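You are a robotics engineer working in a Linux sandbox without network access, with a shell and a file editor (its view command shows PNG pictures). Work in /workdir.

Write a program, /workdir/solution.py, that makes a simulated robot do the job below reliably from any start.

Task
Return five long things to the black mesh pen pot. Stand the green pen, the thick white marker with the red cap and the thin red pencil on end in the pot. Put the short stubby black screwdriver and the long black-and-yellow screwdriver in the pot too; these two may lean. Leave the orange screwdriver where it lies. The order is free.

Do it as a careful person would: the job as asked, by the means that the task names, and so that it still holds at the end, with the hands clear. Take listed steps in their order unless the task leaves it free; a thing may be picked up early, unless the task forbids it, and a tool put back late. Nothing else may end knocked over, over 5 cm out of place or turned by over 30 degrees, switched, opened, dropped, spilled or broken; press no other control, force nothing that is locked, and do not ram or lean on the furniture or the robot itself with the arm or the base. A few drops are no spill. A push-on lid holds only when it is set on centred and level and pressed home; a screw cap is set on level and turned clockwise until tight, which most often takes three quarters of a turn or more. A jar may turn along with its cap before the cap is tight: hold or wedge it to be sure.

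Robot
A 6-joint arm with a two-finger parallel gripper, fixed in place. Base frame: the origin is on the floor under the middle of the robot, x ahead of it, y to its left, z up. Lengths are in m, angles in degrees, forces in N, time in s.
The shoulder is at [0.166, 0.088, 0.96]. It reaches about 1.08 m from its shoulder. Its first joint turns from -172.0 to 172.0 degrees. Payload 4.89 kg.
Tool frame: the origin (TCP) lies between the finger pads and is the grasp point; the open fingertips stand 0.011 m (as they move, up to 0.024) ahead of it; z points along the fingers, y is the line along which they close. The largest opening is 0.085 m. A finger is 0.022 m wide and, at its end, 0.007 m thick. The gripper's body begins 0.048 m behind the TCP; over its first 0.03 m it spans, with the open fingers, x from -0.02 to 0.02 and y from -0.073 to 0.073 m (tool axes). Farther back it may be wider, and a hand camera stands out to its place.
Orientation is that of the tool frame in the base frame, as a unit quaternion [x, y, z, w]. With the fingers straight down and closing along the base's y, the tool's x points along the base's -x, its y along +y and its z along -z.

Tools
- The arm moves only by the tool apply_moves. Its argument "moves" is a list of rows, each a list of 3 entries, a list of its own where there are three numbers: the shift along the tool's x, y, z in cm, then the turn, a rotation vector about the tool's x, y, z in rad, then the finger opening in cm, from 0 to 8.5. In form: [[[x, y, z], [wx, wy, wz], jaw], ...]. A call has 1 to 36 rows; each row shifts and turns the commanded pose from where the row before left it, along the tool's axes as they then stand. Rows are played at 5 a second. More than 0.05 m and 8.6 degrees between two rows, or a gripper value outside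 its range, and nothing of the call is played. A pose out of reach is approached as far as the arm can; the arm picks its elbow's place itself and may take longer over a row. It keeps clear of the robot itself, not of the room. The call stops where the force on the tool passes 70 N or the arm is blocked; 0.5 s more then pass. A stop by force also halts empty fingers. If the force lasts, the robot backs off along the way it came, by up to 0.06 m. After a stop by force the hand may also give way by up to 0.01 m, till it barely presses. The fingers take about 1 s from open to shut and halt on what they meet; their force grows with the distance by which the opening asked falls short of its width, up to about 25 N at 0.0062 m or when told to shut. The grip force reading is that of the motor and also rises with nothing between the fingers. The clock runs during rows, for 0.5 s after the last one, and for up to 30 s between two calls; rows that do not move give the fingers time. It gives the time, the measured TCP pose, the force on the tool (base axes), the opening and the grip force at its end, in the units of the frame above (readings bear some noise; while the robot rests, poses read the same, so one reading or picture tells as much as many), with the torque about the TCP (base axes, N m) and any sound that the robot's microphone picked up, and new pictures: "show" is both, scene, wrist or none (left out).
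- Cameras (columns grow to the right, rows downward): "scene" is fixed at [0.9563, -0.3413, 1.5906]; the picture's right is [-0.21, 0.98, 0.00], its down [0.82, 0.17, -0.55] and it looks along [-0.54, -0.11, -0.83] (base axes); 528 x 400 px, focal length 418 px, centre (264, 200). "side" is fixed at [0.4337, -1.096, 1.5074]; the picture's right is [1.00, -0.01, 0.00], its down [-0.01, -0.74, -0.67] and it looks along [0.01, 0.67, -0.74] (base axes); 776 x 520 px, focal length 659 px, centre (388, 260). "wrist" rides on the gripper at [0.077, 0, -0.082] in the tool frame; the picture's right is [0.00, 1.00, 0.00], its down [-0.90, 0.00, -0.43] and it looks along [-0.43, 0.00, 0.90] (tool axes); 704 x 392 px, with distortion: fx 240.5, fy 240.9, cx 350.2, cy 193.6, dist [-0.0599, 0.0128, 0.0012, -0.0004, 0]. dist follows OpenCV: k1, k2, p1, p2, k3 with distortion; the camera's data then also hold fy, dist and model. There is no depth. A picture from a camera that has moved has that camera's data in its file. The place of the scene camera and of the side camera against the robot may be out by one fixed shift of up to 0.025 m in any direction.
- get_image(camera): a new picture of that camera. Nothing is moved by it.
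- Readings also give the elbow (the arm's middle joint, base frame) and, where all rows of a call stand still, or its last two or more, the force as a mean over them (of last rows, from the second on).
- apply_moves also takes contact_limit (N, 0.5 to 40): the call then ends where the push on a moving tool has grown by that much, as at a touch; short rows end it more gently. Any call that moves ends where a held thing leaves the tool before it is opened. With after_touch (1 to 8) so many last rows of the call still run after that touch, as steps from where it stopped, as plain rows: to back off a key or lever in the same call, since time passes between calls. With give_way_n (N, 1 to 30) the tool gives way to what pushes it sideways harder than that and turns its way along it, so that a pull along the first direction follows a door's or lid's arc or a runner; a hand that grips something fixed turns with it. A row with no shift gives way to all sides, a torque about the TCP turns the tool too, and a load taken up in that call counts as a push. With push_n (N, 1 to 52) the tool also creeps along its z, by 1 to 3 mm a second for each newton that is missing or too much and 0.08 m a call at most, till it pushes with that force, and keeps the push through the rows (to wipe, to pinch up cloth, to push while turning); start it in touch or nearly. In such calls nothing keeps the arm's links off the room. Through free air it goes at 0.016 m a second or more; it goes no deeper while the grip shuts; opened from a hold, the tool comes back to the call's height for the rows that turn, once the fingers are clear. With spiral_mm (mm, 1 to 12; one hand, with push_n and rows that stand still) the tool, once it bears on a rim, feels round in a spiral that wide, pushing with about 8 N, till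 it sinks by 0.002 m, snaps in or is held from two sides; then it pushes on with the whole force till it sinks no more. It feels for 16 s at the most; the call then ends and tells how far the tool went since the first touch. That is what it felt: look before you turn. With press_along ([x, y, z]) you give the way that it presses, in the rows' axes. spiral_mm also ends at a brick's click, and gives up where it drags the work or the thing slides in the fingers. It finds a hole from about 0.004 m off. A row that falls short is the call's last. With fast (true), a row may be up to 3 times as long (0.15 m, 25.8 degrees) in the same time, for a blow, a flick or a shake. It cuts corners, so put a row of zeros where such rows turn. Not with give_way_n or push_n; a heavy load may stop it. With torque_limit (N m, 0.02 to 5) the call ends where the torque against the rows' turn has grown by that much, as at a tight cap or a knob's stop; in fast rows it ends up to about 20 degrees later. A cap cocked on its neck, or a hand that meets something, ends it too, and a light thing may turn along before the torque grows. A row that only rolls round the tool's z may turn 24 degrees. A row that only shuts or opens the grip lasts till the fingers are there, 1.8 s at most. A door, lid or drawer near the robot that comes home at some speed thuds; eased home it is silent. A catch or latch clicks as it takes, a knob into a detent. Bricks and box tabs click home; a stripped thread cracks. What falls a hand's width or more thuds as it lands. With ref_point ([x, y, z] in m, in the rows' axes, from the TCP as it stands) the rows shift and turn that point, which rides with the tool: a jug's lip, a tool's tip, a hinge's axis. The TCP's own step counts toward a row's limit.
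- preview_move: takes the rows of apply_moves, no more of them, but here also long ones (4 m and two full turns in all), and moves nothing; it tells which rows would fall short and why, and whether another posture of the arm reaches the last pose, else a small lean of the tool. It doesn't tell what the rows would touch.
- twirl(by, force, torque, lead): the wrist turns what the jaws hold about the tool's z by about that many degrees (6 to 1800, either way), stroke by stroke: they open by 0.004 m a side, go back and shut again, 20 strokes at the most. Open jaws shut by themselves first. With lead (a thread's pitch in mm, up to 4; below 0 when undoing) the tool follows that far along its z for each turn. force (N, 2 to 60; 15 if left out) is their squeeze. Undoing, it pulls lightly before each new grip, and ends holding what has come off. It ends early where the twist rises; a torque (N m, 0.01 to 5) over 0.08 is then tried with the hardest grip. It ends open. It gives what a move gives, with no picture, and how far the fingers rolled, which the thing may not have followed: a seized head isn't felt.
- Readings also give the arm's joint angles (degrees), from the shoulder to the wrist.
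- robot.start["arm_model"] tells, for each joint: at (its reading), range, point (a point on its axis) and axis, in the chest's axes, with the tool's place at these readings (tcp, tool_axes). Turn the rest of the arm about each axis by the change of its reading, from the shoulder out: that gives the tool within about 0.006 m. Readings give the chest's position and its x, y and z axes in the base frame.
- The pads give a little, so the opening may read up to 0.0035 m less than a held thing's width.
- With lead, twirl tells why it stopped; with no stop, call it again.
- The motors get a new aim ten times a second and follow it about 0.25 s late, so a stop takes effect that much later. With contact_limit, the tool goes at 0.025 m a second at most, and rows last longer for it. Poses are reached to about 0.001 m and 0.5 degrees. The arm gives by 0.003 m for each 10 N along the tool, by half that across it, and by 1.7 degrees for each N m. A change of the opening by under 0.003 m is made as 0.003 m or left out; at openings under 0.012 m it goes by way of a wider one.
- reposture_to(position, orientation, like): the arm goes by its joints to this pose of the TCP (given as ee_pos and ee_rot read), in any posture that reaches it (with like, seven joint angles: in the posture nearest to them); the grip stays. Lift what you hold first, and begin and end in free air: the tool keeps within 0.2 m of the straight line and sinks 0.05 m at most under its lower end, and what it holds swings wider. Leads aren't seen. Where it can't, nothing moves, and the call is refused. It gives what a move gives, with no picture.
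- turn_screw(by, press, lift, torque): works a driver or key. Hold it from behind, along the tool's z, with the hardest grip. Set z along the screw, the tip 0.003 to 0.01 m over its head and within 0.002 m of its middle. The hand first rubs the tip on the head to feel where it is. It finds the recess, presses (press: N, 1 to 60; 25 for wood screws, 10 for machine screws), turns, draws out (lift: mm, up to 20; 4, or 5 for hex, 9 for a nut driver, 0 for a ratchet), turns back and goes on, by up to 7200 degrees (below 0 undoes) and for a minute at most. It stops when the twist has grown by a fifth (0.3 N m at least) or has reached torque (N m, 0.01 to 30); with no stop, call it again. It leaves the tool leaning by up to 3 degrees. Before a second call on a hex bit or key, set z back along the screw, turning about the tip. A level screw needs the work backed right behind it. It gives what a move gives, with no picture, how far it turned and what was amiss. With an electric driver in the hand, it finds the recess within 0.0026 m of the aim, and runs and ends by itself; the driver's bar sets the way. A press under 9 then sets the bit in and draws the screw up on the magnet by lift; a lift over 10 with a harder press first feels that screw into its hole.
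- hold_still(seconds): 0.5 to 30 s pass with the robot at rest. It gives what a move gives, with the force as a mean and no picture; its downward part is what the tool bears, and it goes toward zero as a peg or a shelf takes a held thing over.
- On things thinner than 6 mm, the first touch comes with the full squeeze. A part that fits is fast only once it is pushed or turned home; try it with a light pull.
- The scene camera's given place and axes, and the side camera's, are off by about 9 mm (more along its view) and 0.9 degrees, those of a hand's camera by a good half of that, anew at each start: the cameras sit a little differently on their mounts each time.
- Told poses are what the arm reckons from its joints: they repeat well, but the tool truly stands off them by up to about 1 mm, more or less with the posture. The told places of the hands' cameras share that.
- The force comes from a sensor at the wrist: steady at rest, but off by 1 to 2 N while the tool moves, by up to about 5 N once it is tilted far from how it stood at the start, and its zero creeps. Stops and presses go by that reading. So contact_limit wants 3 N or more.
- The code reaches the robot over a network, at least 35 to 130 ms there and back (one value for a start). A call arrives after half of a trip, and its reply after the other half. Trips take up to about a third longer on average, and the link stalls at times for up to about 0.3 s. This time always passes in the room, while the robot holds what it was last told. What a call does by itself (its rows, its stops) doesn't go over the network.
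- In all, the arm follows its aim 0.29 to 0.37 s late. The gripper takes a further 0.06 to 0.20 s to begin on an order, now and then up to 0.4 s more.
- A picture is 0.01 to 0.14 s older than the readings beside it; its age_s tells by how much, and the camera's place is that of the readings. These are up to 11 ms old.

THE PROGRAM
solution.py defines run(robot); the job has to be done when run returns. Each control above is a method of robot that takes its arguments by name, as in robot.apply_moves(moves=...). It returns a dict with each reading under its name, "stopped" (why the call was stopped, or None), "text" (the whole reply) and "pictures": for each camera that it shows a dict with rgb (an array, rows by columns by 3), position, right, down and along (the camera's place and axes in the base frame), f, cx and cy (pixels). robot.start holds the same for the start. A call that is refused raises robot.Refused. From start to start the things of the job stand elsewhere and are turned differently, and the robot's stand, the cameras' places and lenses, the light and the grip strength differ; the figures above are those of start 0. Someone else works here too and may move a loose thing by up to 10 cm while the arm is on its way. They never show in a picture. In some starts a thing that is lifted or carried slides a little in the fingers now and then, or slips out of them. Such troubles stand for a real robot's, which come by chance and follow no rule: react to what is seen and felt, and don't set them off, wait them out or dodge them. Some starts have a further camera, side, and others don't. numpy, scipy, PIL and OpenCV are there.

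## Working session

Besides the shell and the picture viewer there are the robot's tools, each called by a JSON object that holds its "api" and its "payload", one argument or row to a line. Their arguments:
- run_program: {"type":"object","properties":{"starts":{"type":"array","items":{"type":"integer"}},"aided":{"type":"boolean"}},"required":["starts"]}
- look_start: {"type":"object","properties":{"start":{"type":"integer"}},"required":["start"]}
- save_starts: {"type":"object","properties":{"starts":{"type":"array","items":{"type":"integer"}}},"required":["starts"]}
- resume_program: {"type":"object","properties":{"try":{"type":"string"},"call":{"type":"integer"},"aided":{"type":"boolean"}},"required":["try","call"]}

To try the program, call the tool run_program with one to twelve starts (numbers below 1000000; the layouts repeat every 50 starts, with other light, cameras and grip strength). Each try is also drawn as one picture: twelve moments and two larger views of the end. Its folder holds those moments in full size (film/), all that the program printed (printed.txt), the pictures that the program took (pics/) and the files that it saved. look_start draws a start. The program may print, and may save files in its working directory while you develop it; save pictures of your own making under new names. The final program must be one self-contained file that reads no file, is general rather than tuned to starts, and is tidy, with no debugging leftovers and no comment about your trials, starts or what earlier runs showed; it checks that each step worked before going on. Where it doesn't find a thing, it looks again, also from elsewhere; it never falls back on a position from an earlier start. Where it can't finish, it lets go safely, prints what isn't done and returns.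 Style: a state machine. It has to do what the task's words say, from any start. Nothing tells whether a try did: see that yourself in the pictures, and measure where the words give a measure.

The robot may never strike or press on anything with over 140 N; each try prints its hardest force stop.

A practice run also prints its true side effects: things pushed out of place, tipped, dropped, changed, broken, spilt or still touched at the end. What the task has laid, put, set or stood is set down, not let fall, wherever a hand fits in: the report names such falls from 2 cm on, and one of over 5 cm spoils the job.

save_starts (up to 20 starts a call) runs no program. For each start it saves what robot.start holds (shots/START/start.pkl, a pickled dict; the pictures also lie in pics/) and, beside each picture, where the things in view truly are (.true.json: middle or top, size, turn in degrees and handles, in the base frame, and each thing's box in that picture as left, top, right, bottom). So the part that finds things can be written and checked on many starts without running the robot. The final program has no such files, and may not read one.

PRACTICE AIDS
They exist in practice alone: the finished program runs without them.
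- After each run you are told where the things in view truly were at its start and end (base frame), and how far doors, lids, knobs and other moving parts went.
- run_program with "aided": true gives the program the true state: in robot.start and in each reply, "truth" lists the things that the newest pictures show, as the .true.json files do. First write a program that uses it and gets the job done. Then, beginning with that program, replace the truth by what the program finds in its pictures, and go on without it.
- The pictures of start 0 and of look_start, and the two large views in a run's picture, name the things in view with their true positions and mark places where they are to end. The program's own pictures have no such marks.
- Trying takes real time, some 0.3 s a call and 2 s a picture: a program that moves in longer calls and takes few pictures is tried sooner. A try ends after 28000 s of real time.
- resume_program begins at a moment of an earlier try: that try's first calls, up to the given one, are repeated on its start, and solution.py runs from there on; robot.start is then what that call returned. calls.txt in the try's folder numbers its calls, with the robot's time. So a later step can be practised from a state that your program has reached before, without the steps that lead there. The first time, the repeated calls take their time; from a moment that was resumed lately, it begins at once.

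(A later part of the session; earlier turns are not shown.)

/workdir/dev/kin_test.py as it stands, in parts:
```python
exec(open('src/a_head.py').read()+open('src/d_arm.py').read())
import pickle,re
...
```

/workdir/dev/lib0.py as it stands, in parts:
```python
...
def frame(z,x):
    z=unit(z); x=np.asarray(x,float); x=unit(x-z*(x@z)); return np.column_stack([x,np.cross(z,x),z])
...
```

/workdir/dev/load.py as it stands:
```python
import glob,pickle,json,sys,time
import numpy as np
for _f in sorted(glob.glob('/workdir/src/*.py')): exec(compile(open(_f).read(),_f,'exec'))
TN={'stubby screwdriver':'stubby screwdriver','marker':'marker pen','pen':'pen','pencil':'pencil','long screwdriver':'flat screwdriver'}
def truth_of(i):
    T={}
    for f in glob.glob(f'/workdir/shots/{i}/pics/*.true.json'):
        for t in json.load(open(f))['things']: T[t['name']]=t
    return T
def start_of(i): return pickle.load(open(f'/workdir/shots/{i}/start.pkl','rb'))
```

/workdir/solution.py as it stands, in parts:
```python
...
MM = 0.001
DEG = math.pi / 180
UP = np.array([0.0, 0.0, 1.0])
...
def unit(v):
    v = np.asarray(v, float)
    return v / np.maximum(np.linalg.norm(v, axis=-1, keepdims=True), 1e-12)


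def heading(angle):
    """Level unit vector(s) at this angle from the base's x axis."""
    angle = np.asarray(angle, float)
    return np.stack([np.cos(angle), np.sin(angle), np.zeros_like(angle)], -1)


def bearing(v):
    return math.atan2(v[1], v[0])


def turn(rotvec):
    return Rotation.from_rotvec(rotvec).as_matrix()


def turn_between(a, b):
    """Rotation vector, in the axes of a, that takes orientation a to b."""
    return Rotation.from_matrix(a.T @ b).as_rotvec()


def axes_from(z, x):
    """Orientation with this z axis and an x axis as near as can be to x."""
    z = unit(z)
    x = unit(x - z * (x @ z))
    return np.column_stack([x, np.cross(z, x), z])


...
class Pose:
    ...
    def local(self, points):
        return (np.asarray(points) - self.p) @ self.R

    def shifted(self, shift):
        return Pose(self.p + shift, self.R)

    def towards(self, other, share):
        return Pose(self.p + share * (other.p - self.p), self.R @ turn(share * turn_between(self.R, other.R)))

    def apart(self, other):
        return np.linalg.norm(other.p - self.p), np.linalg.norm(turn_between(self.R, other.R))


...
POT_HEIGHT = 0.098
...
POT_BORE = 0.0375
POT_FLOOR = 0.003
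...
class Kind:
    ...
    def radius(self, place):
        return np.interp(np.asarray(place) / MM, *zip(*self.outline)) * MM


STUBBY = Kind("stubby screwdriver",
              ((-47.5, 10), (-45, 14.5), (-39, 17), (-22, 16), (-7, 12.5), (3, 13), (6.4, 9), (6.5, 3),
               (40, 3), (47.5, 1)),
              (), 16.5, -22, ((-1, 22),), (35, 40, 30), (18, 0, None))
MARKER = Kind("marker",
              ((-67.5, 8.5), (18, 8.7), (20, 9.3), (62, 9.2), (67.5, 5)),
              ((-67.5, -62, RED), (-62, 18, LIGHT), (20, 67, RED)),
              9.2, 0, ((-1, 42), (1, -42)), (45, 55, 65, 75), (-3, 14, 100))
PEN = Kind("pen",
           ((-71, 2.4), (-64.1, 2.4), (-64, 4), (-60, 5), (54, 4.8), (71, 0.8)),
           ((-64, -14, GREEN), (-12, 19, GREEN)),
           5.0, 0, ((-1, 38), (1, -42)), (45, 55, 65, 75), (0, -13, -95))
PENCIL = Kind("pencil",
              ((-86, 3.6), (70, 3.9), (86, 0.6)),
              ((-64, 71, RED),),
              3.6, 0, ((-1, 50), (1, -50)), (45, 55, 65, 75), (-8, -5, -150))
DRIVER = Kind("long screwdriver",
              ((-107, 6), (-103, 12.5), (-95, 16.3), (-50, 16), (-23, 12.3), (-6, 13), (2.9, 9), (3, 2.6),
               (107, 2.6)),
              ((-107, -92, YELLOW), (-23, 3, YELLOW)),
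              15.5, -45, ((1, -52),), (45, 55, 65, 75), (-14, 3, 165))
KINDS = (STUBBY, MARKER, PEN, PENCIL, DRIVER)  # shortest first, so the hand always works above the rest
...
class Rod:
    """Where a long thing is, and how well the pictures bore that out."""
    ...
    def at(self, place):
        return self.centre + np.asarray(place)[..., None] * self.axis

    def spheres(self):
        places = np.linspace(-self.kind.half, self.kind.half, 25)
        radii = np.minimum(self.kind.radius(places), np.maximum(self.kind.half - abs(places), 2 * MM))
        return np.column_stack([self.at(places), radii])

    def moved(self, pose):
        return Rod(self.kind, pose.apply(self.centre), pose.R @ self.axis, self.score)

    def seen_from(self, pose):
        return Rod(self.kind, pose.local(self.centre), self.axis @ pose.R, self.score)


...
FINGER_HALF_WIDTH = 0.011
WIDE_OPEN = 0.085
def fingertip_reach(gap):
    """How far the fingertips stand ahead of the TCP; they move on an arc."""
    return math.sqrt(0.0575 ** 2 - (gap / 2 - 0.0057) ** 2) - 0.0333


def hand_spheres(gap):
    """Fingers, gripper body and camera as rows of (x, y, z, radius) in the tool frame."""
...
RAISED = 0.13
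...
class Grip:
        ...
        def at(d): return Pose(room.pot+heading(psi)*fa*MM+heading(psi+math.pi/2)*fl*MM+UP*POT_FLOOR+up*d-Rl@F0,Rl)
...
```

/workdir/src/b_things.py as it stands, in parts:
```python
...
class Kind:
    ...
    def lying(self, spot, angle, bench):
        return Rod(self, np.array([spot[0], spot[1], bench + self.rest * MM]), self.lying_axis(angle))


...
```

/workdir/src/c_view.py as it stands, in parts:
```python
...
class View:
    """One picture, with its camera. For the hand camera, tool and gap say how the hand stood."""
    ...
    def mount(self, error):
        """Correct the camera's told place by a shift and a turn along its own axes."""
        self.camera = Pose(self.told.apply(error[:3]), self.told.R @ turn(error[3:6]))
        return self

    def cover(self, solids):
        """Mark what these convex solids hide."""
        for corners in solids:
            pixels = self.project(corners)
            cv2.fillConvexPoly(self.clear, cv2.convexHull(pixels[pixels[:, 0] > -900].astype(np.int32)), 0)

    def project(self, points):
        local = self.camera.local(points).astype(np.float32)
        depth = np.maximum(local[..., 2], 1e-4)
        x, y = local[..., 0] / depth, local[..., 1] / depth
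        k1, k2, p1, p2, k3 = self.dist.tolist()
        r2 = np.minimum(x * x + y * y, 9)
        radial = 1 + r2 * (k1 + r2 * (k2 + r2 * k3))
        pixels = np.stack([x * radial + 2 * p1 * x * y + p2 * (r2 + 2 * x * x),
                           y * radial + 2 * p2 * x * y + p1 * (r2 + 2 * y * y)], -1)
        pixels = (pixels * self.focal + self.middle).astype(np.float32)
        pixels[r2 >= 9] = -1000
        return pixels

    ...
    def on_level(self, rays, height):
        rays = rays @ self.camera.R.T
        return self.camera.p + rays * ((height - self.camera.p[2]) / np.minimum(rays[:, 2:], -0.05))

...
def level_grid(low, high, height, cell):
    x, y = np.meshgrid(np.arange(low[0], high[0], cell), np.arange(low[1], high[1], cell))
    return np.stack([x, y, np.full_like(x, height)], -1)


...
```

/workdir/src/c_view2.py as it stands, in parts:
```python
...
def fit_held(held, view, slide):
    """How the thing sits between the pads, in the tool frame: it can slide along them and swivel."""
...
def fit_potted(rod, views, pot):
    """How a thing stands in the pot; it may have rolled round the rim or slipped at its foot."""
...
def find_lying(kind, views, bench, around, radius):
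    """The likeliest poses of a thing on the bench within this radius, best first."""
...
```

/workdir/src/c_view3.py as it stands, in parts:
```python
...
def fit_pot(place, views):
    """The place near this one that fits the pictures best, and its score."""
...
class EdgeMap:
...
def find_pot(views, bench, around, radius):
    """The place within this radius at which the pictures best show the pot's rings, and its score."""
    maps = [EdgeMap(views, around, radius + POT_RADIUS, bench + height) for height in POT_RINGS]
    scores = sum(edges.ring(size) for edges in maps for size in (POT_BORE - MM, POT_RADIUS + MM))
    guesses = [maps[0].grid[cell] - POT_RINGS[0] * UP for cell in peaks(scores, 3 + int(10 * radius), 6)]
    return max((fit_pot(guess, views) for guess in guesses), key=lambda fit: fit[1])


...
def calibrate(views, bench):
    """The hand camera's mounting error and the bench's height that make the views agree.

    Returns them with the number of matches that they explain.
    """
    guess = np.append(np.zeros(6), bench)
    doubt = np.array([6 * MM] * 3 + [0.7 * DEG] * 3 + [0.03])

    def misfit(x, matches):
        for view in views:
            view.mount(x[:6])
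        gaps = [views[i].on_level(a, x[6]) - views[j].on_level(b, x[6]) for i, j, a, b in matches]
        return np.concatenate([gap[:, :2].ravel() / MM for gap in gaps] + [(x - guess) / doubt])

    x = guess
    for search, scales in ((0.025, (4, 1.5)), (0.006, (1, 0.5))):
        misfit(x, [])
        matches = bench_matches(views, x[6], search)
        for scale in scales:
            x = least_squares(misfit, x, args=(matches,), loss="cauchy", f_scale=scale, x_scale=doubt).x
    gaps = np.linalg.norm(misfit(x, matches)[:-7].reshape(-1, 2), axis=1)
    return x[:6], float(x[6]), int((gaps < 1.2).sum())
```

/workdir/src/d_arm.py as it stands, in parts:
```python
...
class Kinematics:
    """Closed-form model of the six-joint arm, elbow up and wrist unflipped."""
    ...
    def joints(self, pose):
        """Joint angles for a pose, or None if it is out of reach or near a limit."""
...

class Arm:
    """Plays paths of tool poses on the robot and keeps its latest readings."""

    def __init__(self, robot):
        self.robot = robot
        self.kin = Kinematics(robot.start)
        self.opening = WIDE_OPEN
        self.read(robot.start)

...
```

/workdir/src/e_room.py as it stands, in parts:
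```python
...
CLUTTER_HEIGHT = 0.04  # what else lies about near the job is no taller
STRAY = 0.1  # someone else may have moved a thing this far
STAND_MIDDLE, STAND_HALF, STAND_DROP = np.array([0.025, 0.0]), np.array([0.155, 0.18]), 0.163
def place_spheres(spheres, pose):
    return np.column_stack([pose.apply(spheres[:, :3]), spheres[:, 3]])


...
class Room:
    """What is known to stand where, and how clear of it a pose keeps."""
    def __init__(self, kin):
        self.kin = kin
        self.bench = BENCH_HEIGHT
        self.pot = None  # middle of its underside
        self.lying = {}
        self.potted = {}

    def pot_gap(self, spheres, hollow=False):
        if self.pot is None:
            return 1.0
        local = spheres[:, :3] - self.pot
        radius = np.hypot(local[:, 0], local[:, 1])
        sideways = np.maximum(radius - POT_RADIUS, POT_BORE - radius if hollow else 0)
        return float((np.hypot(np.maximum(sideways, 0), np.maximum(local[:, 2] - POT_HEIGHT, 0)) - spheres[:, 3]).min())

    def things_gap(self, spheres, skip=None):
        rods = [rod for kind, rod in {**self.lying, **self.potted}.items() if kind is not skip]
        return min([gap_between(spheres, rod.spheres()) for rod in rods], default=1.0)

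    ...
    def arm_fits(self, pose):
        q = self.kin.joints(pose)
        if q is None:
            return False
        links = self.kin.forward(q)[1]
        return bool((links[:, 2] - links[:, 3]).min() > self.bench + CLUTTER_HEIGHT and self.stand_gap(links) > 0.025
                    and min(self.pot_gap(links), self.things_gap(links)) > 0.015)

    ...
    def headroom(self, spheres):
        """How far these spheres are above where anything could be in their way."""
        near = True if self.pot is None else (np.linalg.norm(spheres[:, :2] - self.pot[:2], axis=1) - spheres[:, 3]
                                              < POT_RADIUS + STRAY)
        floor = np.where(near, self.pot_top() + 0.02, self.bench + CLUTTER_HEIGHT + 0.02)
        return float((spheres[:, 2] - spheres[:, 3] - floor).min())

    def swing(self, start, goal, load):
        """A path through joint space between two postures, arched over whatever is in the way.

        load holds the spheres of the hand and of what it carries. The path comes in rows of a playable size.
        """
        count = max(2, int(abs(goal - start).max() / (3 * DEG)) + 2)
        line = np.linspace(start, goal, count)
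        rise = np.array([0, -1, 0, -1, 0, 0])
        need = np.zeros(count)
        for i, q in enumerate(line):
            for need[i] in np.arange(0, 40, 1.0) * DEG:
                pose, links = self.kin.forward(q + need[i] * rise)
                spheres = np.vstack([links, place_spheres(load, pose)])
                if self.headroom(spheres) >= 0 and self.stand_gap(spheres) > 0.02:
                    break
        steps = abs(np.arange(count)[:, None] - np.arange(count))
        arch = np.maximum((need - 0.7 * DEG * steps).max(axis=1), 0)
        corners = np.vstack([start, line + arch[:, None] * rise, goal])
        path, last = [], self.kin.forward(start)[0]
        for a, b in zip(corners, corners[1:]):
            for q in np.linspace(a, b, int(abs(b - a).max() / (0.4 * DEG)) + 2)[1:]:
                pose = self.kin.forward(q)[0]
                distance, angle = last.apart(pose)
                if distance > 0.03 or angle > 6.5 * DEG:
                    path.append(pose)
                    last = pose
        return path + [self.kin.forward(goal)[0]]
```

View /workdir/dev/a.png

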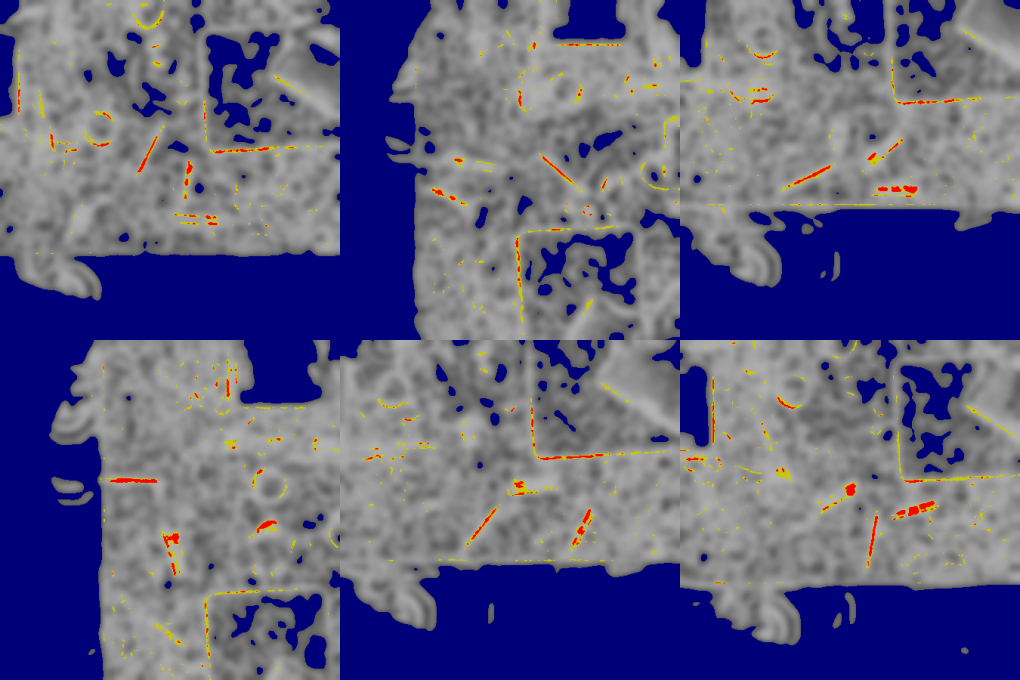

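```bash
cd /workdir && python3 - <<'EOF'
p='src/d_arm.py'; s=open(p).read()
a=s.index("class Arm:")
s=s[:a]+'''class Trouble(Exception):
    """A step didn't go as planned."""


class Arm:
    """Plays paths of tool poses on the robot and keeps its latest readings."""

    def __init__(self, robot):
        self.robot = robot
        self.kin = Kinematics(robot.start)
        self.opening = WIDE_OPEN
        self.held = None  # what is in the fingers, in the tool frame
        self.read(robot.start)

    def read(self, reply):
        self.pose = Pose(np.array(reply["ee_pos"]), Rotation.from_quat(reply["ee_rot"]).as_matrix())
        self.gap = reply["finger_gap"]
        self.q = np.delete(np.array(reply["joint angles"]), 2) * DEG

    def load(self):
        """Spheres of the hand and of what it holds, in the tool frame."""
        if self.held is None:
            return hand_spheres(self.opening)
        return np.vstack([hand_spheres(self.gap), self.held.spheres()])

    def follow(self, path, touch=None):
        """One row for each pose of the path. With touch, in N, it ends at a push that hard and returns True."""
        options = {"contact_limit": touch} if touch else {}
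        for first in range(0, len(path), 36):
            rows, last = [], self.pose
            for pose in path[first:first + 36]:
                rows.append([(last.local(pose.p) * 100).tolist(), turn_between(last.R, pose.R).tolist(),
                             self.opening * 100])
                last = pose
            reply = self.robot.apply_moves(moves=rows, **options)
            self.read(reply)
            if touch and "as much as was asked" in (reply["stopped"] or ""):
                return True
            if reply["stopped"]:
                raise Trouble(reply["stopped"])
            distance, angle = self.pose.apart(last)
            if distance > 0.012 or angle > 5 * DEG:
                raise Trouble("the arm fell short of where it was sent")
        return False

    def straight(self, goal, step=0.025, touch=None):
        distance, angle = self.pose.apart(goal)
        count = max(1, math.ceil(distance / step), math.ceil(angle / (200 * step * DEG)))
        return self.follow([self.pose.towards(goal, (i + 1) / count) for i in range(count)], touch)

    def set_opening(self, opening):
        self.opening = min(opening, WIDE_OPEN)
        self.read(self.robot.apply_moves(moves=[[[0, 0, 0], [0, 0, 0], self.opening * 100]]))


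'''
open(p,'w').write(s)

p='src/e_room.py'; s=open(p).read()
s=s.replace('''        self.lying = {}
        self.potted = {}
''','''        self.lying = {}
        self.potted = {}
        self.last_seen = {}

    def note_lying(self, rod):
        self.lying[rod.kind] = self.last_seen[rod.kind] = rod

    def note_pot(self, place):
        for rod in self.potted.values():
            rod.centre = rod.centre + place - self.pot
        self.pot = place
''')
s=s.replace('''    def swing(self''','''    def above(self, pose, load):
        """The pose straight above this one from which the hand can swing away."""
        return pose.shifted(max(RAISED, -self.headroom(place_spheres(load, pose))) * UP)

    def swing(self''')
s=s.replace("STRAY = 0.1  #","RAISED = 0.11\nSTRAY = 0.1  #")
open(p,'w').write(s)
EOF
cat > src/f_plan.py <<'EOF'
# ---------------------------------------------------------------- planning

HOVER = 0.04  # the last look at a lying thing is taken this far above its grip
TIP_CLEARANCE = 1.2 * MM
HAND_MARGIN = 5 * MM


@dataclass
class Grip:
    """A way to take a lying thing. The fingers slope towards one of its ends, and the camera looks over it."""
    kind: Kind
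    end: int
    place: float
    slant: float
    potting: bool  # that end can go into the pot; else the thing can only be moved

    @property
    def width(self):
        return 2 * float(self.kind.radius(self.place + np.array([-12, 0, 12]) * MM).max())

    @property
    def opening(self):
        return self.width + 0.018

    def pose(self, rod, bench):
        along, c, s = heading(bearing(self.end * rod.axis)), math.cos(self.slant), math.sin(self.slant)
        R = axes_from(c * along - s * UP, s * along + c * UP)
        tips = np.append(rod.at(self.place)[:2], bench + TIP_CLEARANCE + FINGER_HALF_WIDTH * c)
        return Pose(tips - fingertip_reach(self.width) * R[:, 2], R)

    def fits(self, room, rod):
        """Whether the arm gets down to this grip and up again without meeting anything."""
        pose = self.pose(rod, room.bench)
        top = room.above(pose, np.vstack([hand_spheres(self.opening), rod.seen_from(pose).spheres()]))
        return (all(room.arm_fits(pose.towards(top, share)) for share in (0, 0.5, 1))
                and all(room.hand_gap(pose.towards(top, share), self.opening, self.kind) > HAND_MARGIN
                        for share in np.linspace(0, 1, 12)))


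def potting_grips(kind):
    return [Grip(kind, end, place * MM, slant * DEG, True) for slant in kind.slants for end, place in kind.grips]


def moving_grips(kind):
    return [Grip(kind, end, kind.balance * MM, slant * DEG, False) for slant in (90, 75, 60, 45) for end in (1, -1)]


def pose_holding(held, place, point, axis, closing):
    """The tool's pose that puts this place of the held thing at a point, with its axis and the pads set so."""
    R = axes_from(axis, closing) @ axes_from(held.axis, np.array([0.0, 1.0, 0.0])).T
    return Pose(point - R @ held.at(place), R)


def plan_lay(room, rod, grip):
    """Where to lay a thing, carried in this grip, so that it can then be taken for the pot."""
    kind = rod.kind
    ends = np.array([-1, 1]) * kind.half
    corners = np.vstack([seen.at([-seen.kind.half, seen.kind.half]) for seen in room.last_seen.values()])
    free = cv2.convexHull(corners[:, :2].astype(np.float32))  # the things came from bare bench
    options = []
    for spot in level_grid(rod.centre - 0.24, rod.centre + 0.25, 0, 0.03).reshape(-1, 3):
        for swivel in np.arange(-180, 180, 15) * DEG:
            laid = kind.lying(spot, bearing(rod.axis) + swivel, room.bench)
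            outside = sum(max(0.02 - cv2.pointPolygonTest(free, end[:2].tolist(), True), 0) for end in laid.at(ends))
            options.append((np.linalg.norm(laid.centre - rod.centre) + 0.03 * abs(swivel) + 5 * outside, laid))
    options.sort(key=lambda option: option[0])
    best = [other for other in potting_grips(kind) if other.slant == kind.slants[0] * DEG]
    for _, laid in options[:2500]:
        if room.things_gap(laid.spheres(), kind) < 0.03 or room.pot_gap(laid.spheres()) < 0.05:
            continue
        askew = [kind.lying(laid.centre, bearing(laid.axis) + error * DEG, room.bench) for error in (-12, 12, 0)]
        if grip.fits(room, laid) and any(all(other.fits(room, lie) for lie in askew) for other in best):
            return laid
    return None


@dataclass
class Slot:
    """A way to stand the held thing in the pot: straight down, then leaning outwards onto the rim."""
    radius: float
    angle: float
    hand: float  # the bearing along which the hand reaches in

    def pose(self, pot, held, end, height):
        """The tool's pose with the thing's foot this far above the pot's bottom."""
        kind, out = held.kind, heading(self.angle)
        spare = POT_BORE - self.radius - float(kind.radius(end * (kind.half - POT_HEIGHT + POT_FLOOR))) - 2 * MM
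        lean = math.atan2(spare, POT_HEIGHT - POT_FLOOR) if kind.half * 2 > POT_HEIGHT else 7 * DEG
        lean *= np.interp(height, [0.006, 0.04], [1, 0])
        foot = pot + self.radius * out + (POT_FLOOR + height) * UP
        return pose_holding(held, end * kind.half, foot, -end * (math.cos(lean) * UP + math.sin(lean) * out),
                            heading(self.hand + math.pi / 2))


def plan_slot(room, held, grip, gap, blocked):
    """The slot nearest to the thing's own that leaves room for it and for the hand. Slots in blocked have failed."""
    kind = held.kind
    ahead = bearing(room.pot - room.kin.base) - 8 * DEG
    best, lowest = None, math.inf
    for swivel, inward, hand in sorted(itertools.product(range(-180, 180, 15), (0, 6), (0, -20, 20, -40, 40, -60, 60)),
                                       key=lambda option: abs(option[0]) + abs(option[2])):
        slot = Slot((kind.slot[0] - inward) * MM, ahead + (kind.slot[1] + swivel) * DEG, ahead + hand * DEG)
        cost = abs(swivel) / 20 + inward / 3 + abs(hand) / 30
        cost += sum(8 * max(0, 1 - np.linalg.norm(slot.radius * heading(slot.angle) - foot) / 0.02) for foot in blocked)
        if cost >= lowest:
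            continue
        poses = [slot.pose(room.pot, held, grip.end, height) for height in (0, 0.02, 0.04, 0.07, POT_HEIGHT)]
        top = room.above(poses[2], np.vstack([hand_spheres(gap), held.spheres()]))
        back = poses[0].shifted(-0.03 * poses[0].R[:, 2])
        if not all(room.arm_fits(pose) for pose in (poses[0], poses[2], top)):
            continue
        hand_room = [place_spheres(hand_spheres(gap + 0.008), pose) for pose in poses + [back]]
        rim_gap = min(room.pot_gap(spheres, True) for spheres in hand_room)
        hand_gap = min(room.things_gap(spheres, kind) for spheres in hand_room)
        rod_gap = min(room.things_gap(held.moved(pose).spheres(), kind) for pose in poses)
        cost += (2 * max(0, 4 * MM - rim_gap) + max(0, 5 * MM - hand_gap) + max(0, 4 * MM - rod_gap)) / MM
        if cost < lowest and rim_gap > 0:
            best, lowest = slot, cost
    return best


EOF
cat > src/g_eyes.py <<'EOF'
# ---------------------------------------------------------------- looking about

THING_SEEN = 0.47
POT_SEEN = 0.27
NEARBY = STRAY + 0.04


class Eyes:
    """Takes pictures with the hand camera, and keeps the room up to date from them."""

    def __init__(self, robot, arm, room):
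        self.robot, self.arm, self.room = robot, arm, room
        self.lens = arm.pose.local(robot.start["pictures"]["wrist"]["position"])
        self.mount = np.zeros(6)

    def snap(self):
        """A picture from where the hand is. How a held thing sits is read from it, and that thing masked."""
        arm = self.arm
        view = View(self.robot.get_image(camera="wrist")["pictures"]["wrist"], arm.pose, arm.gap).mount(self.mount)
        if arm.held is not None:
            fits = [fit_held(arm.held, view, slide) for slide in (2 * MM, 10 * MM)]
            arm.held = fits[1] if fits[1].score > fits[0].score + 0.05 else fits[0]
            view.cover_rod(arm.held.moved(arm.pose))
        return view

    def swing_to(self, pose):
        goal = self.arm.kin.joints(pose)
        if goal is None:
            raise Trouble("a pose is out of reach")
        self.arm.follow(self.room.swing(self.arm.q, goal, self.arm.load()))

    def look(self, target, distance, twist=0, slant=0):
        """Views (one, or none if the arm can't get there) of a spot, along a bearing and slope given in degrees."""
        outward = bearing(target - self.arm.kin.base)
        for tilt, share in itertools.product(np.arange(slant, 56, 10) * DEG, (1, 0.5, 0)):
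            ahead = heading(outward + share * twist * DEG)
            sight = math.sin(tilt) * ahead - math.cos(tilt) * UP
            R = axes_from(sight, -ahead - math.tan(tilt) * UP) @ turn([0, 8 * DEG, 0])
            pose = Pose(target - distance * sight - R @ self.lens, R)
            pose = pose.shifted(max(0, -self.room.headroom(place_spheres(self.arm.load(), pose))) * UP)
            if self.room.arm_fits(pose):
                self.swing_to(pose)
                return [self.snap()]
        return []

    def look_round(self, centre, radius, count, distance=0.36, slant=0):
        """Views of spots on a circle."""
        first = bearing(centre - self.arm.kin.base) + math.pi / count
        spots = centre + radius * heading(first + np.arange(count) * math.tau / count)
        return [view for i, spot in enumerate(spots) for view in self.look(spot, distance, (-45, 45)[i % 2], slant)]

    def from_afar(self, kinds):
        """Rough places of these coloured things, and the bench's middle, from the fixed cameras."""
        views = [View(self.robot.get_image(camera=name)["pictures"][name])
                 for name in self.robot.start["pictures"] if name != "wrist"]
        aim = views[0].on_level(np.array([[0.0, 0.0, 1.0]]), self.room.bench)[0]
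        places = []
        for kind in kinds:
            fits = [rod for view in views for rod in find_lying(kind, [view], self.room.bench, aim, 0.6)[:1]]
            places += [rod.centre for rod in sorted(fits, key=lambda rod: -rod.score)[:1] if rod.score > THING_SEEN]
        return places, aim

    def locate(self, kind, views, around, radius, ruled_out=()):
        """Look for a lying thing in these views. Returns whether it was found."""
        room = self.room
        for rod in find_lying(kind, views, room.bench, around, radius):
            free = room.pot_gap(rod.spheres()) > -8 * MM and room.things_gap(rod.spheres(), kind) > -8 * MM
            if rod.score > THING_SEEN and free and all(rod.apart(wrong) > 0.03 for wrong in ruled_out):
                room.note_lying(rod)
                return True
        return False

    def locate_pot(self, views, around, radius):
        place, score = find_pot(views, self.room.bench, around, radius)
        if score > POT_SEEN:
            self.room.note_pot(place)
        return score > POT_SEEN

    def check_pot(self, views):
        """Whether the pot shows where it was last seen; its place is refined if so."""
        place, score = fit_pot(self.room.pot, views)
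        if score > POT_SEEN:
            self.room.note_pot(place)
        return score > POT_SEEN


EOF
cat > src/h_job.py <<'EOF'
# ---------------------------------------------------------------- the job

MAX_TRIES = 10
MAX_TROUBLES = 25


class Job:
    """The state machine. Each state is a method that returns the next state, or None at the end."""

    def __init__(self, robot):
        self.robot = robot
        self.arm = Arm(robot)
        self.room = Room(self.arm.kin)
        self.eyes = Eyes(robot, self.arm, self.room)
        self.centre = None  # of the part of the bench where the job is
        self.kind = self.grip = self.slot = self.laid = None
        self.tries = {kind: 0 for kind in KINDS}
        self.ruled_out = []  # lookalikes of the thing in hand
        self.blocked = []  # feet in the pot, from its middle, that didn't reach the bottom

    def run(self):
        state, troubles = self.survey, 0
        while state is not None:
            try:
                state = state()
            except (Trouble, self.robot.Refused) as trouble:
                print(f"{state.__name__}: {trouble}")
                troubles += 1
                state = self.recover if troubles < MAX_TROUBLES else None
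        for kind in KINDS:
            if kind not in self.room.potted:
                print(f"Not done: the {kind.name} is not in the pot.")

    def survey(self):
        """Look the bench over, calibrate the hand camera on its mottled top, and find the pot and the things."""
        room, eyes = self.room, self.eyes
        places, aim = eyes.from_afar([kind for kind in KINDS if kind.bands])
        self.centre = (np.min(places, axis=0) + np.max(places, axis=0)) / 2 if len(places) > 2 else aim
        self.centre[2] = room.bench
        views = eyes.look_round(self.centre, 0.25, 6)
        for twist, slant in ((-80, 30), (0, 0), (80, 30)):
            views += eyes.look(self.centre, 0.3, twist, slant)
        eyes.mount, room.bench = calibrate(views, room.bench)
        eyes.locate_pot(views, self.centre, 0.52)
        for kind in reversed(KINDS):
            eyes.locate(kind, views, self.centre, 0.55)
        return self.choose

    def choose(self):
        todo = [kind for kind in KINDS if kind not in self.room.potted and self.tries[kind] < MAX_TRIES]
        if self.centre is None:
            return self.survey
        if self.room.pot is None:
            return self.search_pot
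        if not todo:
            return None
        if todo[0] is not self.kind:
            self.kind, self.ruled_out = todo[0], []
        self.tries[self.kind] += 1
        return self.approach if self.kind in self.room.lying else self.search

    def sweeps(self, hints):
        """Ever wider looks: yields the views, and the middle and radius of what they show."""
        for spot in hints:
            spot = np.append(spot[:2], self.room.bench)
            yield self.eyes.look_round(spot, 0.06, 2, 0.32), spot, 0.3
        yield self.eyes.look_round(self.centre, 0.25, 7), self.centre, 0.55
        yield self.eyes.look_round(self.centre, 0.42, 10, 0.45, 20), self.centre, 0.7

    def search_pot(self):
        hints = [] if self.room.pot is None else [self.room.pot]
        if any(self.eyes.locate_pot(*sweep) for sweep in self.sweeps(hints)):
            return self.choose if self.arm.held is None else self.carry
        print("The pen pot is nowhere to be seen.")
        self.tries = dict.fromkeys(KINDS, MAX_TRIES)
        return None if self.arm.held is None else self.put_back

    def search(self):
        kind, room = self.kind, self.room
        hints = [room.last_seen[kind].centre] if kind in room.last_seen else []
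        hints += self.eyes.from_afar([kind])[0] if kind.bands else []
        if any(self.eyes.locate(kind, *sweep, self.ruled_out) for sweep in self.sweeps(hints)):
            return self.approach
        print(f"The {kind.name} is nowhere to be seen.")
        self.tries[kind] += MAX_TRIES // 3
        self.ruled_out = []
        return self.choose

    def plan_grip(self):
        """Choose a grip for the pot if there is one, else one to lay the thing better; the present one if it fits."""
        room, rod = self.room, self.room.lying[self.kind]
        grips = [grip for grip in potting_grips(self.kind) if grip.fits(room, rod)]
        if not grips:
            for grip in moving_grips(self.kind):
                self.laid = grip.fits(room, rod) and plan_lay(room, rod, grip)
                if self.laid:
                    grips = [grip]
                    break
        if not grips:
            raise Trouble(f"there is no way to take the {self.kind.name}")
        at_hand = [grip for grip in grips if self.arm.pose.apart(grip.pose(rod, room.bench))[1] < 8 * DEG]
        self.grip = (at_hand + grips)[0]
        return self.grip.pose(rod, room.bench)

    def approach(self):
        """Come down over the thing in two steps, finding it anew at each."""
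        arm, room, kind = self.arm, self.room, self.kind
        pose = self.plan_grip()
        arm.opening = self.grip.opening
        self.eyes.swing_to(room.above(pose, arm.load()))
        for rise in (HOVER, 0):
            before, view = room.lying.pop(kind), self.eyes.snap()
            if not self.eyes.locate(kind, [view], before.centre, NEARBY):
                self.ruled_out.append(before)
                raise Trouble(f"the {kind.name} is not where it was seen")
            pose = self.plan_grip()
            distance, angle = arm.pose.apart(Pose(np.append(pose.p[:2], arm.pose.p[2]), pose.R))
            if distance > 0.015 or angle > 12 * DEG:
                arm.straight(room.above(arm.pose, arm.load()) if rise == 0 else arm.pose)
                return self.choose
            arm.straight(Pose(np.append(pose.p[:2], arm.pose.p[2]), pose.R))
            if rise and arm.straight(pose.shifted(rise * UP), touch=6):
                raise Trouble("the hand met something on its way down")
        return self.take

    def take(self):
        """Feel for the bench with the fingertips, shut them just above it and lift."""
        arm, room, kind = self.arm, self.room, self.kind
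        pose = self.grip.pose(room.lying[kind], room.bench)
        if arm.straight(pose.shifted(6 * MM * UP), touch=5):
            raise Trouble("a finger met something on its way down")
        if arm.straight(pose.shifted(-6 * MM * UP), step=MM, touch=3):
            pose = pose.shifted(max(arm.pose.p[2] + 1.5 * MM - pose.p[2], -3 * MM) * UP)
        arm.straight(pose)
        arm.set_opening(0)
        if not self.gripping():
            raise Trouble(f"the fingers missed the {kind.name}")
        seen = room.lying.pop(kind).seen_from(arm.pose)
        arm.held = Rod(kind, seen.centre * [1, 0, 1], unit(seen.axis * [1, 0, 1]))
        self.ruled_out, self.blocked = [], []
        arm.straight(room.above(arm.pose, arm.load()))
        self.eyes.snap()
        return self.carry if self.grip.potting else self.lay

    def gripping(self):
        return max(2 * MM, self.grip.width / 2 - 2 * MM) < self.arm.gap < self.grip.width + 6 * MM

    def put_back(self):
        self.laid = self.room.last_seen[self.kind]
        return self.lay

    def lay(self):
        """Set the held thing down on the bench."""
        arm, room, laid = self.arm, self.room, self.laid
        pose = pose_holding(arm.held, 0, laid.centre, laid.axis, np.cross(self.grip.end * laid.axis, UP))
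        self.eyes.swing_to(room.above(pose, arm.load()))
        if not arm.straight(pose.shifted(0.008 * UP), touch=5):
            arm.straight(pose.shifted(-0.008 * UP), step=MM, touch=3)
        arm.straight(arm.pose.shifted(MM * UP))
        self.let_go()
        room.note_lying(laid)
        arm.straight(room.above(arm.pose, arm.load()))
        return self.choose

    def let_go(self):
        gap = self.arm.gap
        for spare in (4 * MM, 10 * MM):
            self.arm.set_opening(gap + spare)
        self.arm.held = None

    def carry(self):
        """Bring the thing to the pot, find the pot anew and choose a free part of it."""
        arm, room = self.arm, self.room
        views = self.eyes.look(room.pot + 0.06 * heading(bearing(room.pot - arm.kin.base) + math.pi / 2), 0.3)
        if not self.eyes.locate_pot(views, room.pot, NEARBY):
            return self.search_pot
        self.slot = plan_slot(room, arm.held, self.grip, arm.gap, self.blocked)
        if self.slot is None or len(self.blocked) > 3:
            print(f"The {self.kind.name} doesn't go into the pot as it is held.")
            return self.put_back
        return self.insert

    def slot_pose(self, height):
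        return self.slot.pose(self.room.pot, self.arm.held, self.grip.end, height)

    def insert(self):
        """Lower the thing till its foot meets the pot's bottom, checking on the pot above the rim and at the end."""
        arm, room, eyes = self.arm, self.room, self.eyes
        eyes.swing_to(room.above(self.slot_pose(0.04), arm.load()))
        met = arm.straight(self.slot_pose(POT_HEIGHT + 0.012), touch=5)
        if not met and eyes.check_pot([eyes.snap()]):
            arm.straight(self.slot_pose(POT_HEIGHT + 0.008))
            met = (arm.straight(self.slot_pose(0.04), touch=4) or arm.straight(self.slot_pose(0.006), 0.005, touch=4)
                   or arm.straight(self.slot_pose(-0.01), MM, touch=3))
            foot = arm.held.moved(arm.pose).at(self.grip.end * self.kind.half)
            if foot[2] - room.bench - POT_FLOOR < 0.012 and eyes.check_pot([eyes.snap()]):
                return self.release
        self.blocked.append(self.slot.radius * heading(self.slot.angle))
        self.draw_out()
        return self.carry

    def draw_out(self):
        arm = self.arm
        arm.straight(self.room.above(arm.pose, arm.load()))

    def release(self):
        arm, room = self.arm, self.room
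        arm.straight(arm.pose.shifted(0.7 * MM * UP))
        room.potted[self.kind] = arm.held.moved(arm.pose)
        self.let_go()
        arm.straight(arm.pose.shifted(-0.045 * arm.pose.R[:, 2]), 0.01)
        self.draw_out()
        return self.verify

    def verify(self):
        """Look into the pot from two sides. What doesn't show there is still to do."""
        room, eyes = self.room, self.eyes
        views = [view for twist in (-50, 50) for view in eyes.look(room.pot + 0.07 * UP, 0.24, twist, 25)]
        if not eyes.locate_pot(views, room.pot, NEARBY):
            return self.search_pot
        for kind, rod in list(room.potted.items()):
            room.potted[kind] = fit_potted(rod, views, room.pot)
        return self.choose

    def recover(self):
        """Get the hand clear after a step went wrong."""
        arm, room = self.arm, self.room
        if arm.held is not None and not self.gripping():
            room.last_seen[self.kind] = self.kind.lying(arm.held.moved(arm.pose).centre, 0, room.bench)
            arm.held = None
        if arm.held is None and self.grip is not None:
            arm.set_opening(self.grip.opening)
        if room.headroom(place_spheres(arm.load(), arm.pose)) < 0:
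            self.draw_out()
        if arm.held is None:
            return self.choose
        self.tries[self.kind] += 1
        return self.carry if self.grip.potting and self.tries[self.kind] < MAX_TRIES else self.put_back


def run(robot):
    Job(robot).run()
EOF
python3 - <<'EOF'
p='/workdir/src/c_view.py'; s=open(p).read()
s=s.replace('''    def project(self''','''    def cover_rod(self, rod):
        balls = rod.spheres()
        corners = np.array(list(itertools.product((-1, 1), repeat=3)))
        boxes = balls[:, None, :3] + (balls[:, None, 3:] + MM) * corners
        self.cover(np.concatenate([boxes[:-1], boxes[1:]], axis=1))

    def project(self''',1)
open(p,'w').write(s)
p='/workdir/src/c_view3.py'; s=open(p).read()
s=s.replace('''make the views agree.

    Returns them with the number of matches that they explain.
    """''','''make the views agree."""''').replace('''    gaps = np.linalg.norm(misfit(x, matches)[:-7].reshape(-1, 2), axis=1)
    return x[:6], float(x[6]), int((gaps < 1.2).sum())''','''    misfit(x, [])
    return x[:6], float(x[6])''')
open(p,'w').write(s)
EOF
cat > dev/trace.py <<'EOF'


# ---- development tracing (not part of the final program)
import pickle, time, traceback
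TN={'stubby screwdriver':'stubby screwdriver','marker':'marker pen','pen':'pen','pencil':'pencil','long screwdriver':'flat screwdriver'}
SHORT={STUBBY:'stub',MARKER:'mark',PEN:'pen',PENCIL:'pncl',DRIVER:'drvr'}
class Spy:
    def __init__(s,robot): s.r=robot; s.T={t['name']:t for t in robot.start.get('truth',[])}; s.fresh=set(); s.t=0; s.n=0; s.log=[]; s.state=''
    def __getattr__(s,k): return getattr(s.r,k)
    def apply_moves(s,**k):
        s.n+=1; r=s.r.apply_moves(**k); s.t=r['time']
        if r.get('sound'): s.say('SOUND %s'%r['sound'])
        return r
    def get_image(s,**k):
        s.n+=1; r=s.r.get_image(**k); s.fresh={t['name'] for t in r.get('truth',[])}; s.T.update({t['name']:t for t in r.get('truth',[])}); s.pic=r['pictures'][k['camera']]; return r
    def say(s,x): LOGF.write('%4d %5.0f %-8s %s\n'%(s.n,s.t,s.state,x)); LOGF.flush()
def true_lean(t):
    L=t['size'][0]; d=min(t['size'][1:]); h=t['foot_top_z'][1]-t['foot_top_z'][0]
    th=np.arange(3,90,0.5)*DEG; th=th[th>math.atan2(d,L)]; return th[np.argmin(abs(L*np.cos(th)+d*np.sin(th)-h))]/DEG
def run(robot):
    global LOGF
    LOGF=open('trace.txt','w'); spy=Spy(robot); job=Job(spy); room=job.room; eyes=job.eyes; arm=job.arm
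    def err(rod):
        t=spy.T.get(TN[rod.kind.name])
        if t is None or t['name'] not in spy.fresh: return ''
        e=(rod.centre-t['centre'])*1000; side=unit(np.cross(UP,rod.axis))
        return 'err %.0f %.0f %.0f yaw %.0f'%(e@rod.axis,e@side,e@np.cross(rod.axis,side),(bearing(rod.axis)/DEG-t['yaw']+180)%360-180)
    def wrap_state(name):
        f=getattr(job,name)
        def g():
            spy.state=name
            try: n=f()
            except Exception as e:
                spy.say('TROUBLE %s %r gap %.1f at %s'%(job.kind and SHORT[job.kind],e,arm.gap*1000,arm.pose.p.round(3))); raise
            if name=='survey': spy.say('bench %.4f mount %s'%(room.bench,np.round(eyes.mount*1000,1)))
            if name=='approach': spy.say('%s end %d slant %.0f potting %d -> %s'%(SHORT[job.kind],job.grip.end,job.grip.slant/DEG,job.grip.potting,n.__name__))
            if name=='take': spy.say('gap %.1f'%(arm.gap*1000))
            if name=='carry' and job.slot:
                ah=bearing(room.pot-arm.kin.base)-8*DEG; spy.say('slot r %.0f az %.0f hand %.0f -> %s'%(job.slot.radius*1000,(job.slot.angle-ah)/DEG,(job.slot.hand-ah)/DEG,n.__name__))
            if name=='insert': spy.say('foot %s -> %s'%(np.round((arm.held.moved(arm.pose).at(job.grip.end*job.kind.half)-room.pot)*1000),n.__name__))
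            if name=='verify':
                ah=bearing(room.pot-arm.kin.base)-8*DEG
                for k,r in room.potted.items():
                    t=spy.T.get(TN[k.name]); spy.say('  %s %.2f lean %.0f az %.0f %s %s'%(SHORT[k],r.score,r.lean()/DEG,((bearing(r.axis*np.sign(r.axis[2]))-ah)/DEG+180)%360-180,err(r),'true %.0f'%true_lean(t) if t else ''))
            return n
        g.__name__=name; setattr(job,name,g)
    for name in STATES: wrap_state(name)
    f_loc=eyes.locate
    def locate(kind,views,around,radius,*a):
        ok=f_loc(kind,views,around,radius,*a); r=room.lying.get(kind)
        spy.say('locate %s %s'%(SHORT[kind],'%.2f %s %s'%(r.score,r.centre[:2].round(3),err(r)) if ok else 'NO %s'%[round(x.score,2) for x in find_lying(kind,views,room.bench,around,radius)[:3]])); return ok
    eyes.locate=locate
    g_=globals(); f_fit=g_['fit_pot']; last=[]
    def fit_pot2(*a): r=f_fit(*a); last.append(r); return r
    g_['fit_pot']=fit_pot2
    for nm in ('locate_pot','check_pot'):
        def h(*a,f=getattr(eyes,nm),nm=nm):
            last.clear(); ok=f(*a); p,sc=max(last,key=lambda r:r[1]); t=spy.T.get('pen pot')
            spy.say('%s %s %.2f %s'%(nm,'ok' if ok else 'NO',sc,'err %s'%np.round((p-t['centre'])[:2]*1000) if t else p[:2].round(3))); return ok
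        setattr(eyes,nm,h)
    f_snap=eyes.snap
    def snap():
        before=arm.held; v=f_snap()
        spy.log.append(dict(n=spy.n,state=spy.state,kind=job.kind and job.kind.name,jpg=cv2.imencode('.png',spy.pic['rgb'][:,:,::-1])[1],pic={k:x for k,x in spy.pic.items() if k!='rgb'},p=arm.pose.p,R=arm.pose.R,gap=arm.gap,truth={k:spy.T[k] for k in spy.fresh},
            before=before and (before.centre,before.axis),held=arm.held and (arm.held.centre,arm.held.axis),pot=room.pot,potted={k.name:(r.centre,r.axis) for k,r in room.potted.items()},end=job.grip and job.grip.end))
        if before is not None:
            h=arm.held; spy.say('held %.2f slide %.1f swivel %.1f %s'%(h.score,(h.centre-before.centre)@h.axis*1000,np.cross(before.axis,h.axis)[1]/DEG,err(h.moved(arm.pose))))
        return v
    eyes.snap=snap
    try: job.run()
    except Exception: spy.say(traceback.format_exc()); raise
    finally:
        if SAVE: pickle.dump(dict(log=spy.log,mount=eyes.mount,bench=room.bench),open('log.pkl','wb'))
SAVE=True
STATES=[n for n in 'survey choose search_pot search approach take lay put_back carry insert release verify recover straighten finish'.split() if hasattr(Job,n)]
EOF
cat src/*.py dev/trace.py > solution.py && python3 -c "exec(open('solution.py').read())" && wc -l src/*.py | tail -1
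```

```text
 1383 total
```

{"api": "run_program", "payload": {
  "starts": [0],
  "aided": true
}}

```text
start 0: the program ran to its end; ended at 254 s after 153 calls; force stops 0; side effects: none; picture: runs/009_start0/film.png
truly, at the start (base frame, m): pen middle [0.711, -0.509, 0.755], turned 96.0 degrees; pen pot middle [0.484, -0.654, 0.799], turned 58.0 degrees; marker pen middle [0.728, -0.41, 0.759], turned 4.0 degrees; pencil middle [0.613, -0.593, 0.754], turned 117.0 degrees; stubby screwdriver middle [0.417, -0.391, 0.766], turned 125.0 degrees; flat screwdriver middle [0.335, -0.665, 0.765], turned -100.0 degrees
truly, at the end (base frame, m): pen middle [0.711, -0.509, 0.755], turned 96.0 degrees; pen pot middle [0.484, -0.654, 0.799], turned 58.0 degrees; marker pen middle [0.728, -0.41, 0.759], turned 4.0 degrees; pencil middle [0.613, -0.593, 0.754], turned 117.0 degrees; stubby screwdriver middle [0.41, -0.378, 0.766], turned 129.0 degrees; flat screwdriver middle [0.335, -0.665, 0.765], turned -100.0 degrees
truly, parts that move: right arrow key slides from 0 (shut) to 2 (open) mm: -0 at the start, -0 to -0 on the way, -0 at the end; down arrow key slides from 0 (shut) to 2 (open) mm: -0 at the start, -0 to -0 on the way, -0 at the end; left arrow key slides from 0 (shut) to 2 (open) mm: -0 at the start, -0 to -0 on the way, -0 at the end; up arrow key slides from 0 (shut) to 2 (open) mm: -0 at the start, -0 to -0 on the way, -0 at the end; right Ctrl key slides from 0 (shut) to 2 (open) mm: -0 at the start, -0 to -0 on the way, -0 at the end; parts scale tare button slides from 0 (shut) to 2 (open) mm: -0 at the start, -0 to -0 on the way, -0 at the end; red power slider slides from 0 (shut) to 11 (open) mm: 11 at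 the start, 11 to 11 on the way, 11 at the end; Alt Gr key slides from 0 (shut) to 2 (open) mm: -0 at the start, -0 to -0 on the way, -0 at the end
take: stopped in row 5: the held thing left the tool; the commanded pose is now the measured one
approach: the stubby screwdriver is not where it was seen
approach: the stubby screwdriver is not where it was seen
search: the arm fell short of where it was sent
search: the arm fell short of where it was sent
search: the arm fell short of where it was sent
search: the arm fell short of where it was sent
search: the arm fell short of where it was sent
search: the arm fell short of where it was sent
search: the arm fell short of where it was sent
approach: the arm fell short of where it was sent
approach: the arm fell short of where it was sent
approach: the arm fell short of where it was sent
approach: the arm fell short of where it was sent
approach: the arm fell short of where it was sent
approach: the arm fell short of where it was sent
approach: the arm fell short of where it was sent
approach: the arm fell short of where it was sent
approach: the arm fell short of where it was sent
approach: the arm fell short of where it was sent
approach: the arm fell short of where it was sent
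approach: the arm fell short of where it was sent
approach: the arm fell short of where it was sent
approach: the arm fell short of where it was sent
approach: the arm fell short of where it was sent
Not done: the stubby screwdriver is not in the pot.
Not done: the marker is not in the pot.
Not done: the pen is not in the pot.
Not done: the pencil is not in the pot.
Not done: the long screwdriver is not in the pot.
```

```bash
cd /workdir && cut -c1-170 $(ls -d runs/*_start0 | tail -1)/trace.txt
```

```text
  20    34 survey   locate_pot ok 0.55 err [ 1. -2.]
  20    34 survey   locate drvr 0.67 [ 0.337 -0.661] err -4 2 -2 yaw 0
  20    34 survey   locate pncl 0.73 [ 0.613 -0.594] err -1 0 0 yaw -0
  20    34 survey   locate pen 0.69 [ 0.711 -0.509] err 0 -0 0 yaw -1
  20    34 survey   locate mark 0.82 [ 0.729 -0.411] err 1 -1 1 yaw -0
  20    34 survey   locate stub 0.70 [ 0.418 -0.393] err -2 0 -1 yaw -1
  20    34 survey   bench 0.7505 mount [-0.4  1.7  0.4  4.  -3.  -2.4]
  22    46 approach locate stub 0.70 [ 0.42  -0.396] err -5 1 -2 yaw -0
  25    52 approach locate stub 0.52 [ 0.421 -0.397] err -7 0 -2 yaw 0
  26    54 approach stub end 1 slant 90 potting 0 -> take
  31    63 take     TROUBLE stub Trouble('stopped in row 5: the held thing left the tool; the commanded pose is now the measured one') gap 0.0 at [ 0.434 -0.414  0.88 ]
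  36    70 search   locate stub 0.73 [ 0.409 -0.38 ] err -1 2 -1 yaw 2
  38    73 approach locate stub 0.58 [ 0.411 -0.384] err -5 3 -2 yaw 2
  41    78 approach locate stub NO [0.45, 0.43, 0.39]
  41    78 approach TROUBLE stub Trouble('the stubby screwdriver is not where it was seen') gap 51.2 at [ 0.426 -0.4    0.815]
  47    87 search   locate stub 0.50 [ 0.271 -0.271] err -164 57 -25 yaw -148
  49    90 approach locate stub NO [0.42, 0.37, 0.36]
  49    90 approach TROUBLE stub Trouble('the stubby screwdriver is not where it was seen') gap 24.0 at [ 0.312 -0.284  0.885]
  54    99 search   locate stub NO [0.43, 0.43, 0.43]
  68   126 search   locate stub NO [0.69, 0.35, 0.35]
  81   151 search   TROUBLE stub Trouble('the arm fell short of where it was sent') gap 24.0 at [ 0.113 -0.298  1.111]
  83   153 search   TROUBLE stub Trouble('the arm fell short of where it was sent') gap 24.0 at [ 0.114 -0.299  1.11 ]
  88   160 search   locate stub NO [0.41, 0.41, 0.39]
 102   188 search   locate stub NO [0.65, 0.36, 0.35]
 115   212 search   TROUBLE stub Trouble('the arm fell short of where it was sent') gap 24.0 at [ 0.111 -0.299  1.114]
 117   214 search   TROUBLE stub Trouble('the arm fell short of where it was sent') gap 24.0 at [ 0.111 -0.299  1.114]
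 119   216 search   TROUBLE stub Trouble('the arm fell short of where it was sent') gap 24.0 at [ 0.111 -0.299  1.114]
 121   218 search   TROUBLE stub Trouble('the arm fell short of where it was sent') gap 24.0 at [ 0.111 -0.299  1.114]
 123   220 search   TROUBLE stub Trouble('the arm fell short of where it was sent') gap 24.0 at [ 0.111 -0.299  1.114]
 125   223 approach TROUBLE mark Trouble('the arm fell short of where it was sent') gap 35.2 at [ 0.11  -0.299  1.114]
 127   225 approach TROUBLE mark Trouble('the arm fell short of where it was sent') gap 35.2 at [ 0.11  -0.299  1.114]
 129   227 approach TROUBLE mark Trouble('the arm fell short of where it was sent') gap 35.2 at [ 0.11  -0.299  1.114]
 131   230 approach TROUBLE mark Trouble('the arm fell short of where it was sent') gap 35.2 at [ 0.11  -0.299  1.114]
 133   232 approach TROUBLE mark Trouble('the arm fell short of where it was sent') gap 35.2 at [ 0.11  -0.299  1.114]
 135   234 approach TROUBLE mark Trouble('the arm fell short of where it was sent') gap 35.2 at [ 0.11  -0.299  1.114]
 137   236 approach TROUBLE mark Trouble('the arm fell short of where it was sent') gap 35.2 at [ 0.11  -0.299  1.114]
 139   239 approach TROUBLE mark Trouble('the arm fell short of where it was sent') gap 35.2 at [ 0.11  -0.299  1.114]
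 141   241 approach TROUBLE mark Trouble('the arm fell short of where it was sent') gap 35.2 at [ 0.11  -0.299  1.114]
 143   243 approach TROUBLE mark Trouble('the arm fell short of where it was sent') gap 35.2 at [ 0.11  -0.299  1.114]
 145   246 approach TROUBLE pen Trouble('the arm fell short of where it was sent') gap 28.2 at [ 0.11  -0.299  1.114]
 147   248 approach TROUBLE pen Trouble('the arm fell short of where it was sent') gap 28.2 at [ 0.11  -0.299  1.114]
 149   250 approach TROUBLE pen Trouble('the arm fell short of where it was sent') gap 28.2 at [ 0.11  -0.299  1.114]
 151   252 approach TROUBLE pen Trouble('the arm fell short of where it was sent') gap 28.2 at [ 0.11  -0.299  1.114]
 153   254 approach TROUBLE pen Trouble('the arm fell short of where it was sent') gap 28.2 at [ 0.11  -0.299  1.114]
```

```bash
cd /workdir && cat > dev/show.py <<'EOF'
import sys,pickle,cv2,numpy as np
D=pickle.load(open(sys.argv[1]+'/log.pkl','rb')); sc=float(sys.argv[2]); ns=[int(a) for a in sys.argv[3:]]
ims=[]
for l in D['log']:
    if l['n'] in ns:
        im=cv2.resize(cv2.imdecode(l['jpg'],1),None,fx=sc,fy=sc,interpolation=cv2.INTER_AREA); cv2.putText(im,str(l['n']),(3,14),0,0.5,(0,255,255),1); ims.append(im)
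n=2 if sc>0.7 else 3
while len(ims)%n: ims.append(ims[0]*0)
cv2.imwrite('/workdir/dev/a.png',np.vstack([np.hstack(ims[i:i+n]) for i in range(0,len(ims),n)]))
EOF
python3 dev/show.py runs/009_start0 0.85 22 25 38 41; sed -n 78,84p runs/009_start0/calls.txt; python3 - <<'EOF'
exec(open('/workdir/dev/load.py').read())
k=Kinematics(start_of(0)); print(k.base,k.limits/DEG)
EOF
```

```text
78 146.1 s get_image
79 149.2 s apply_moves
80 149.3 s get_image
81 150.6 s apply_moves
82 151.6 s apply_moves
83 152.6 s apply_moves
84 153.6 s apply_moves
[0.0602 0.     0.9599] [[-170.  170.]
 [ -95.  112.]
 [   2.  164.]
 [ -66.  273.]
 [-170.  170.]
 [-175.  175.]]
```

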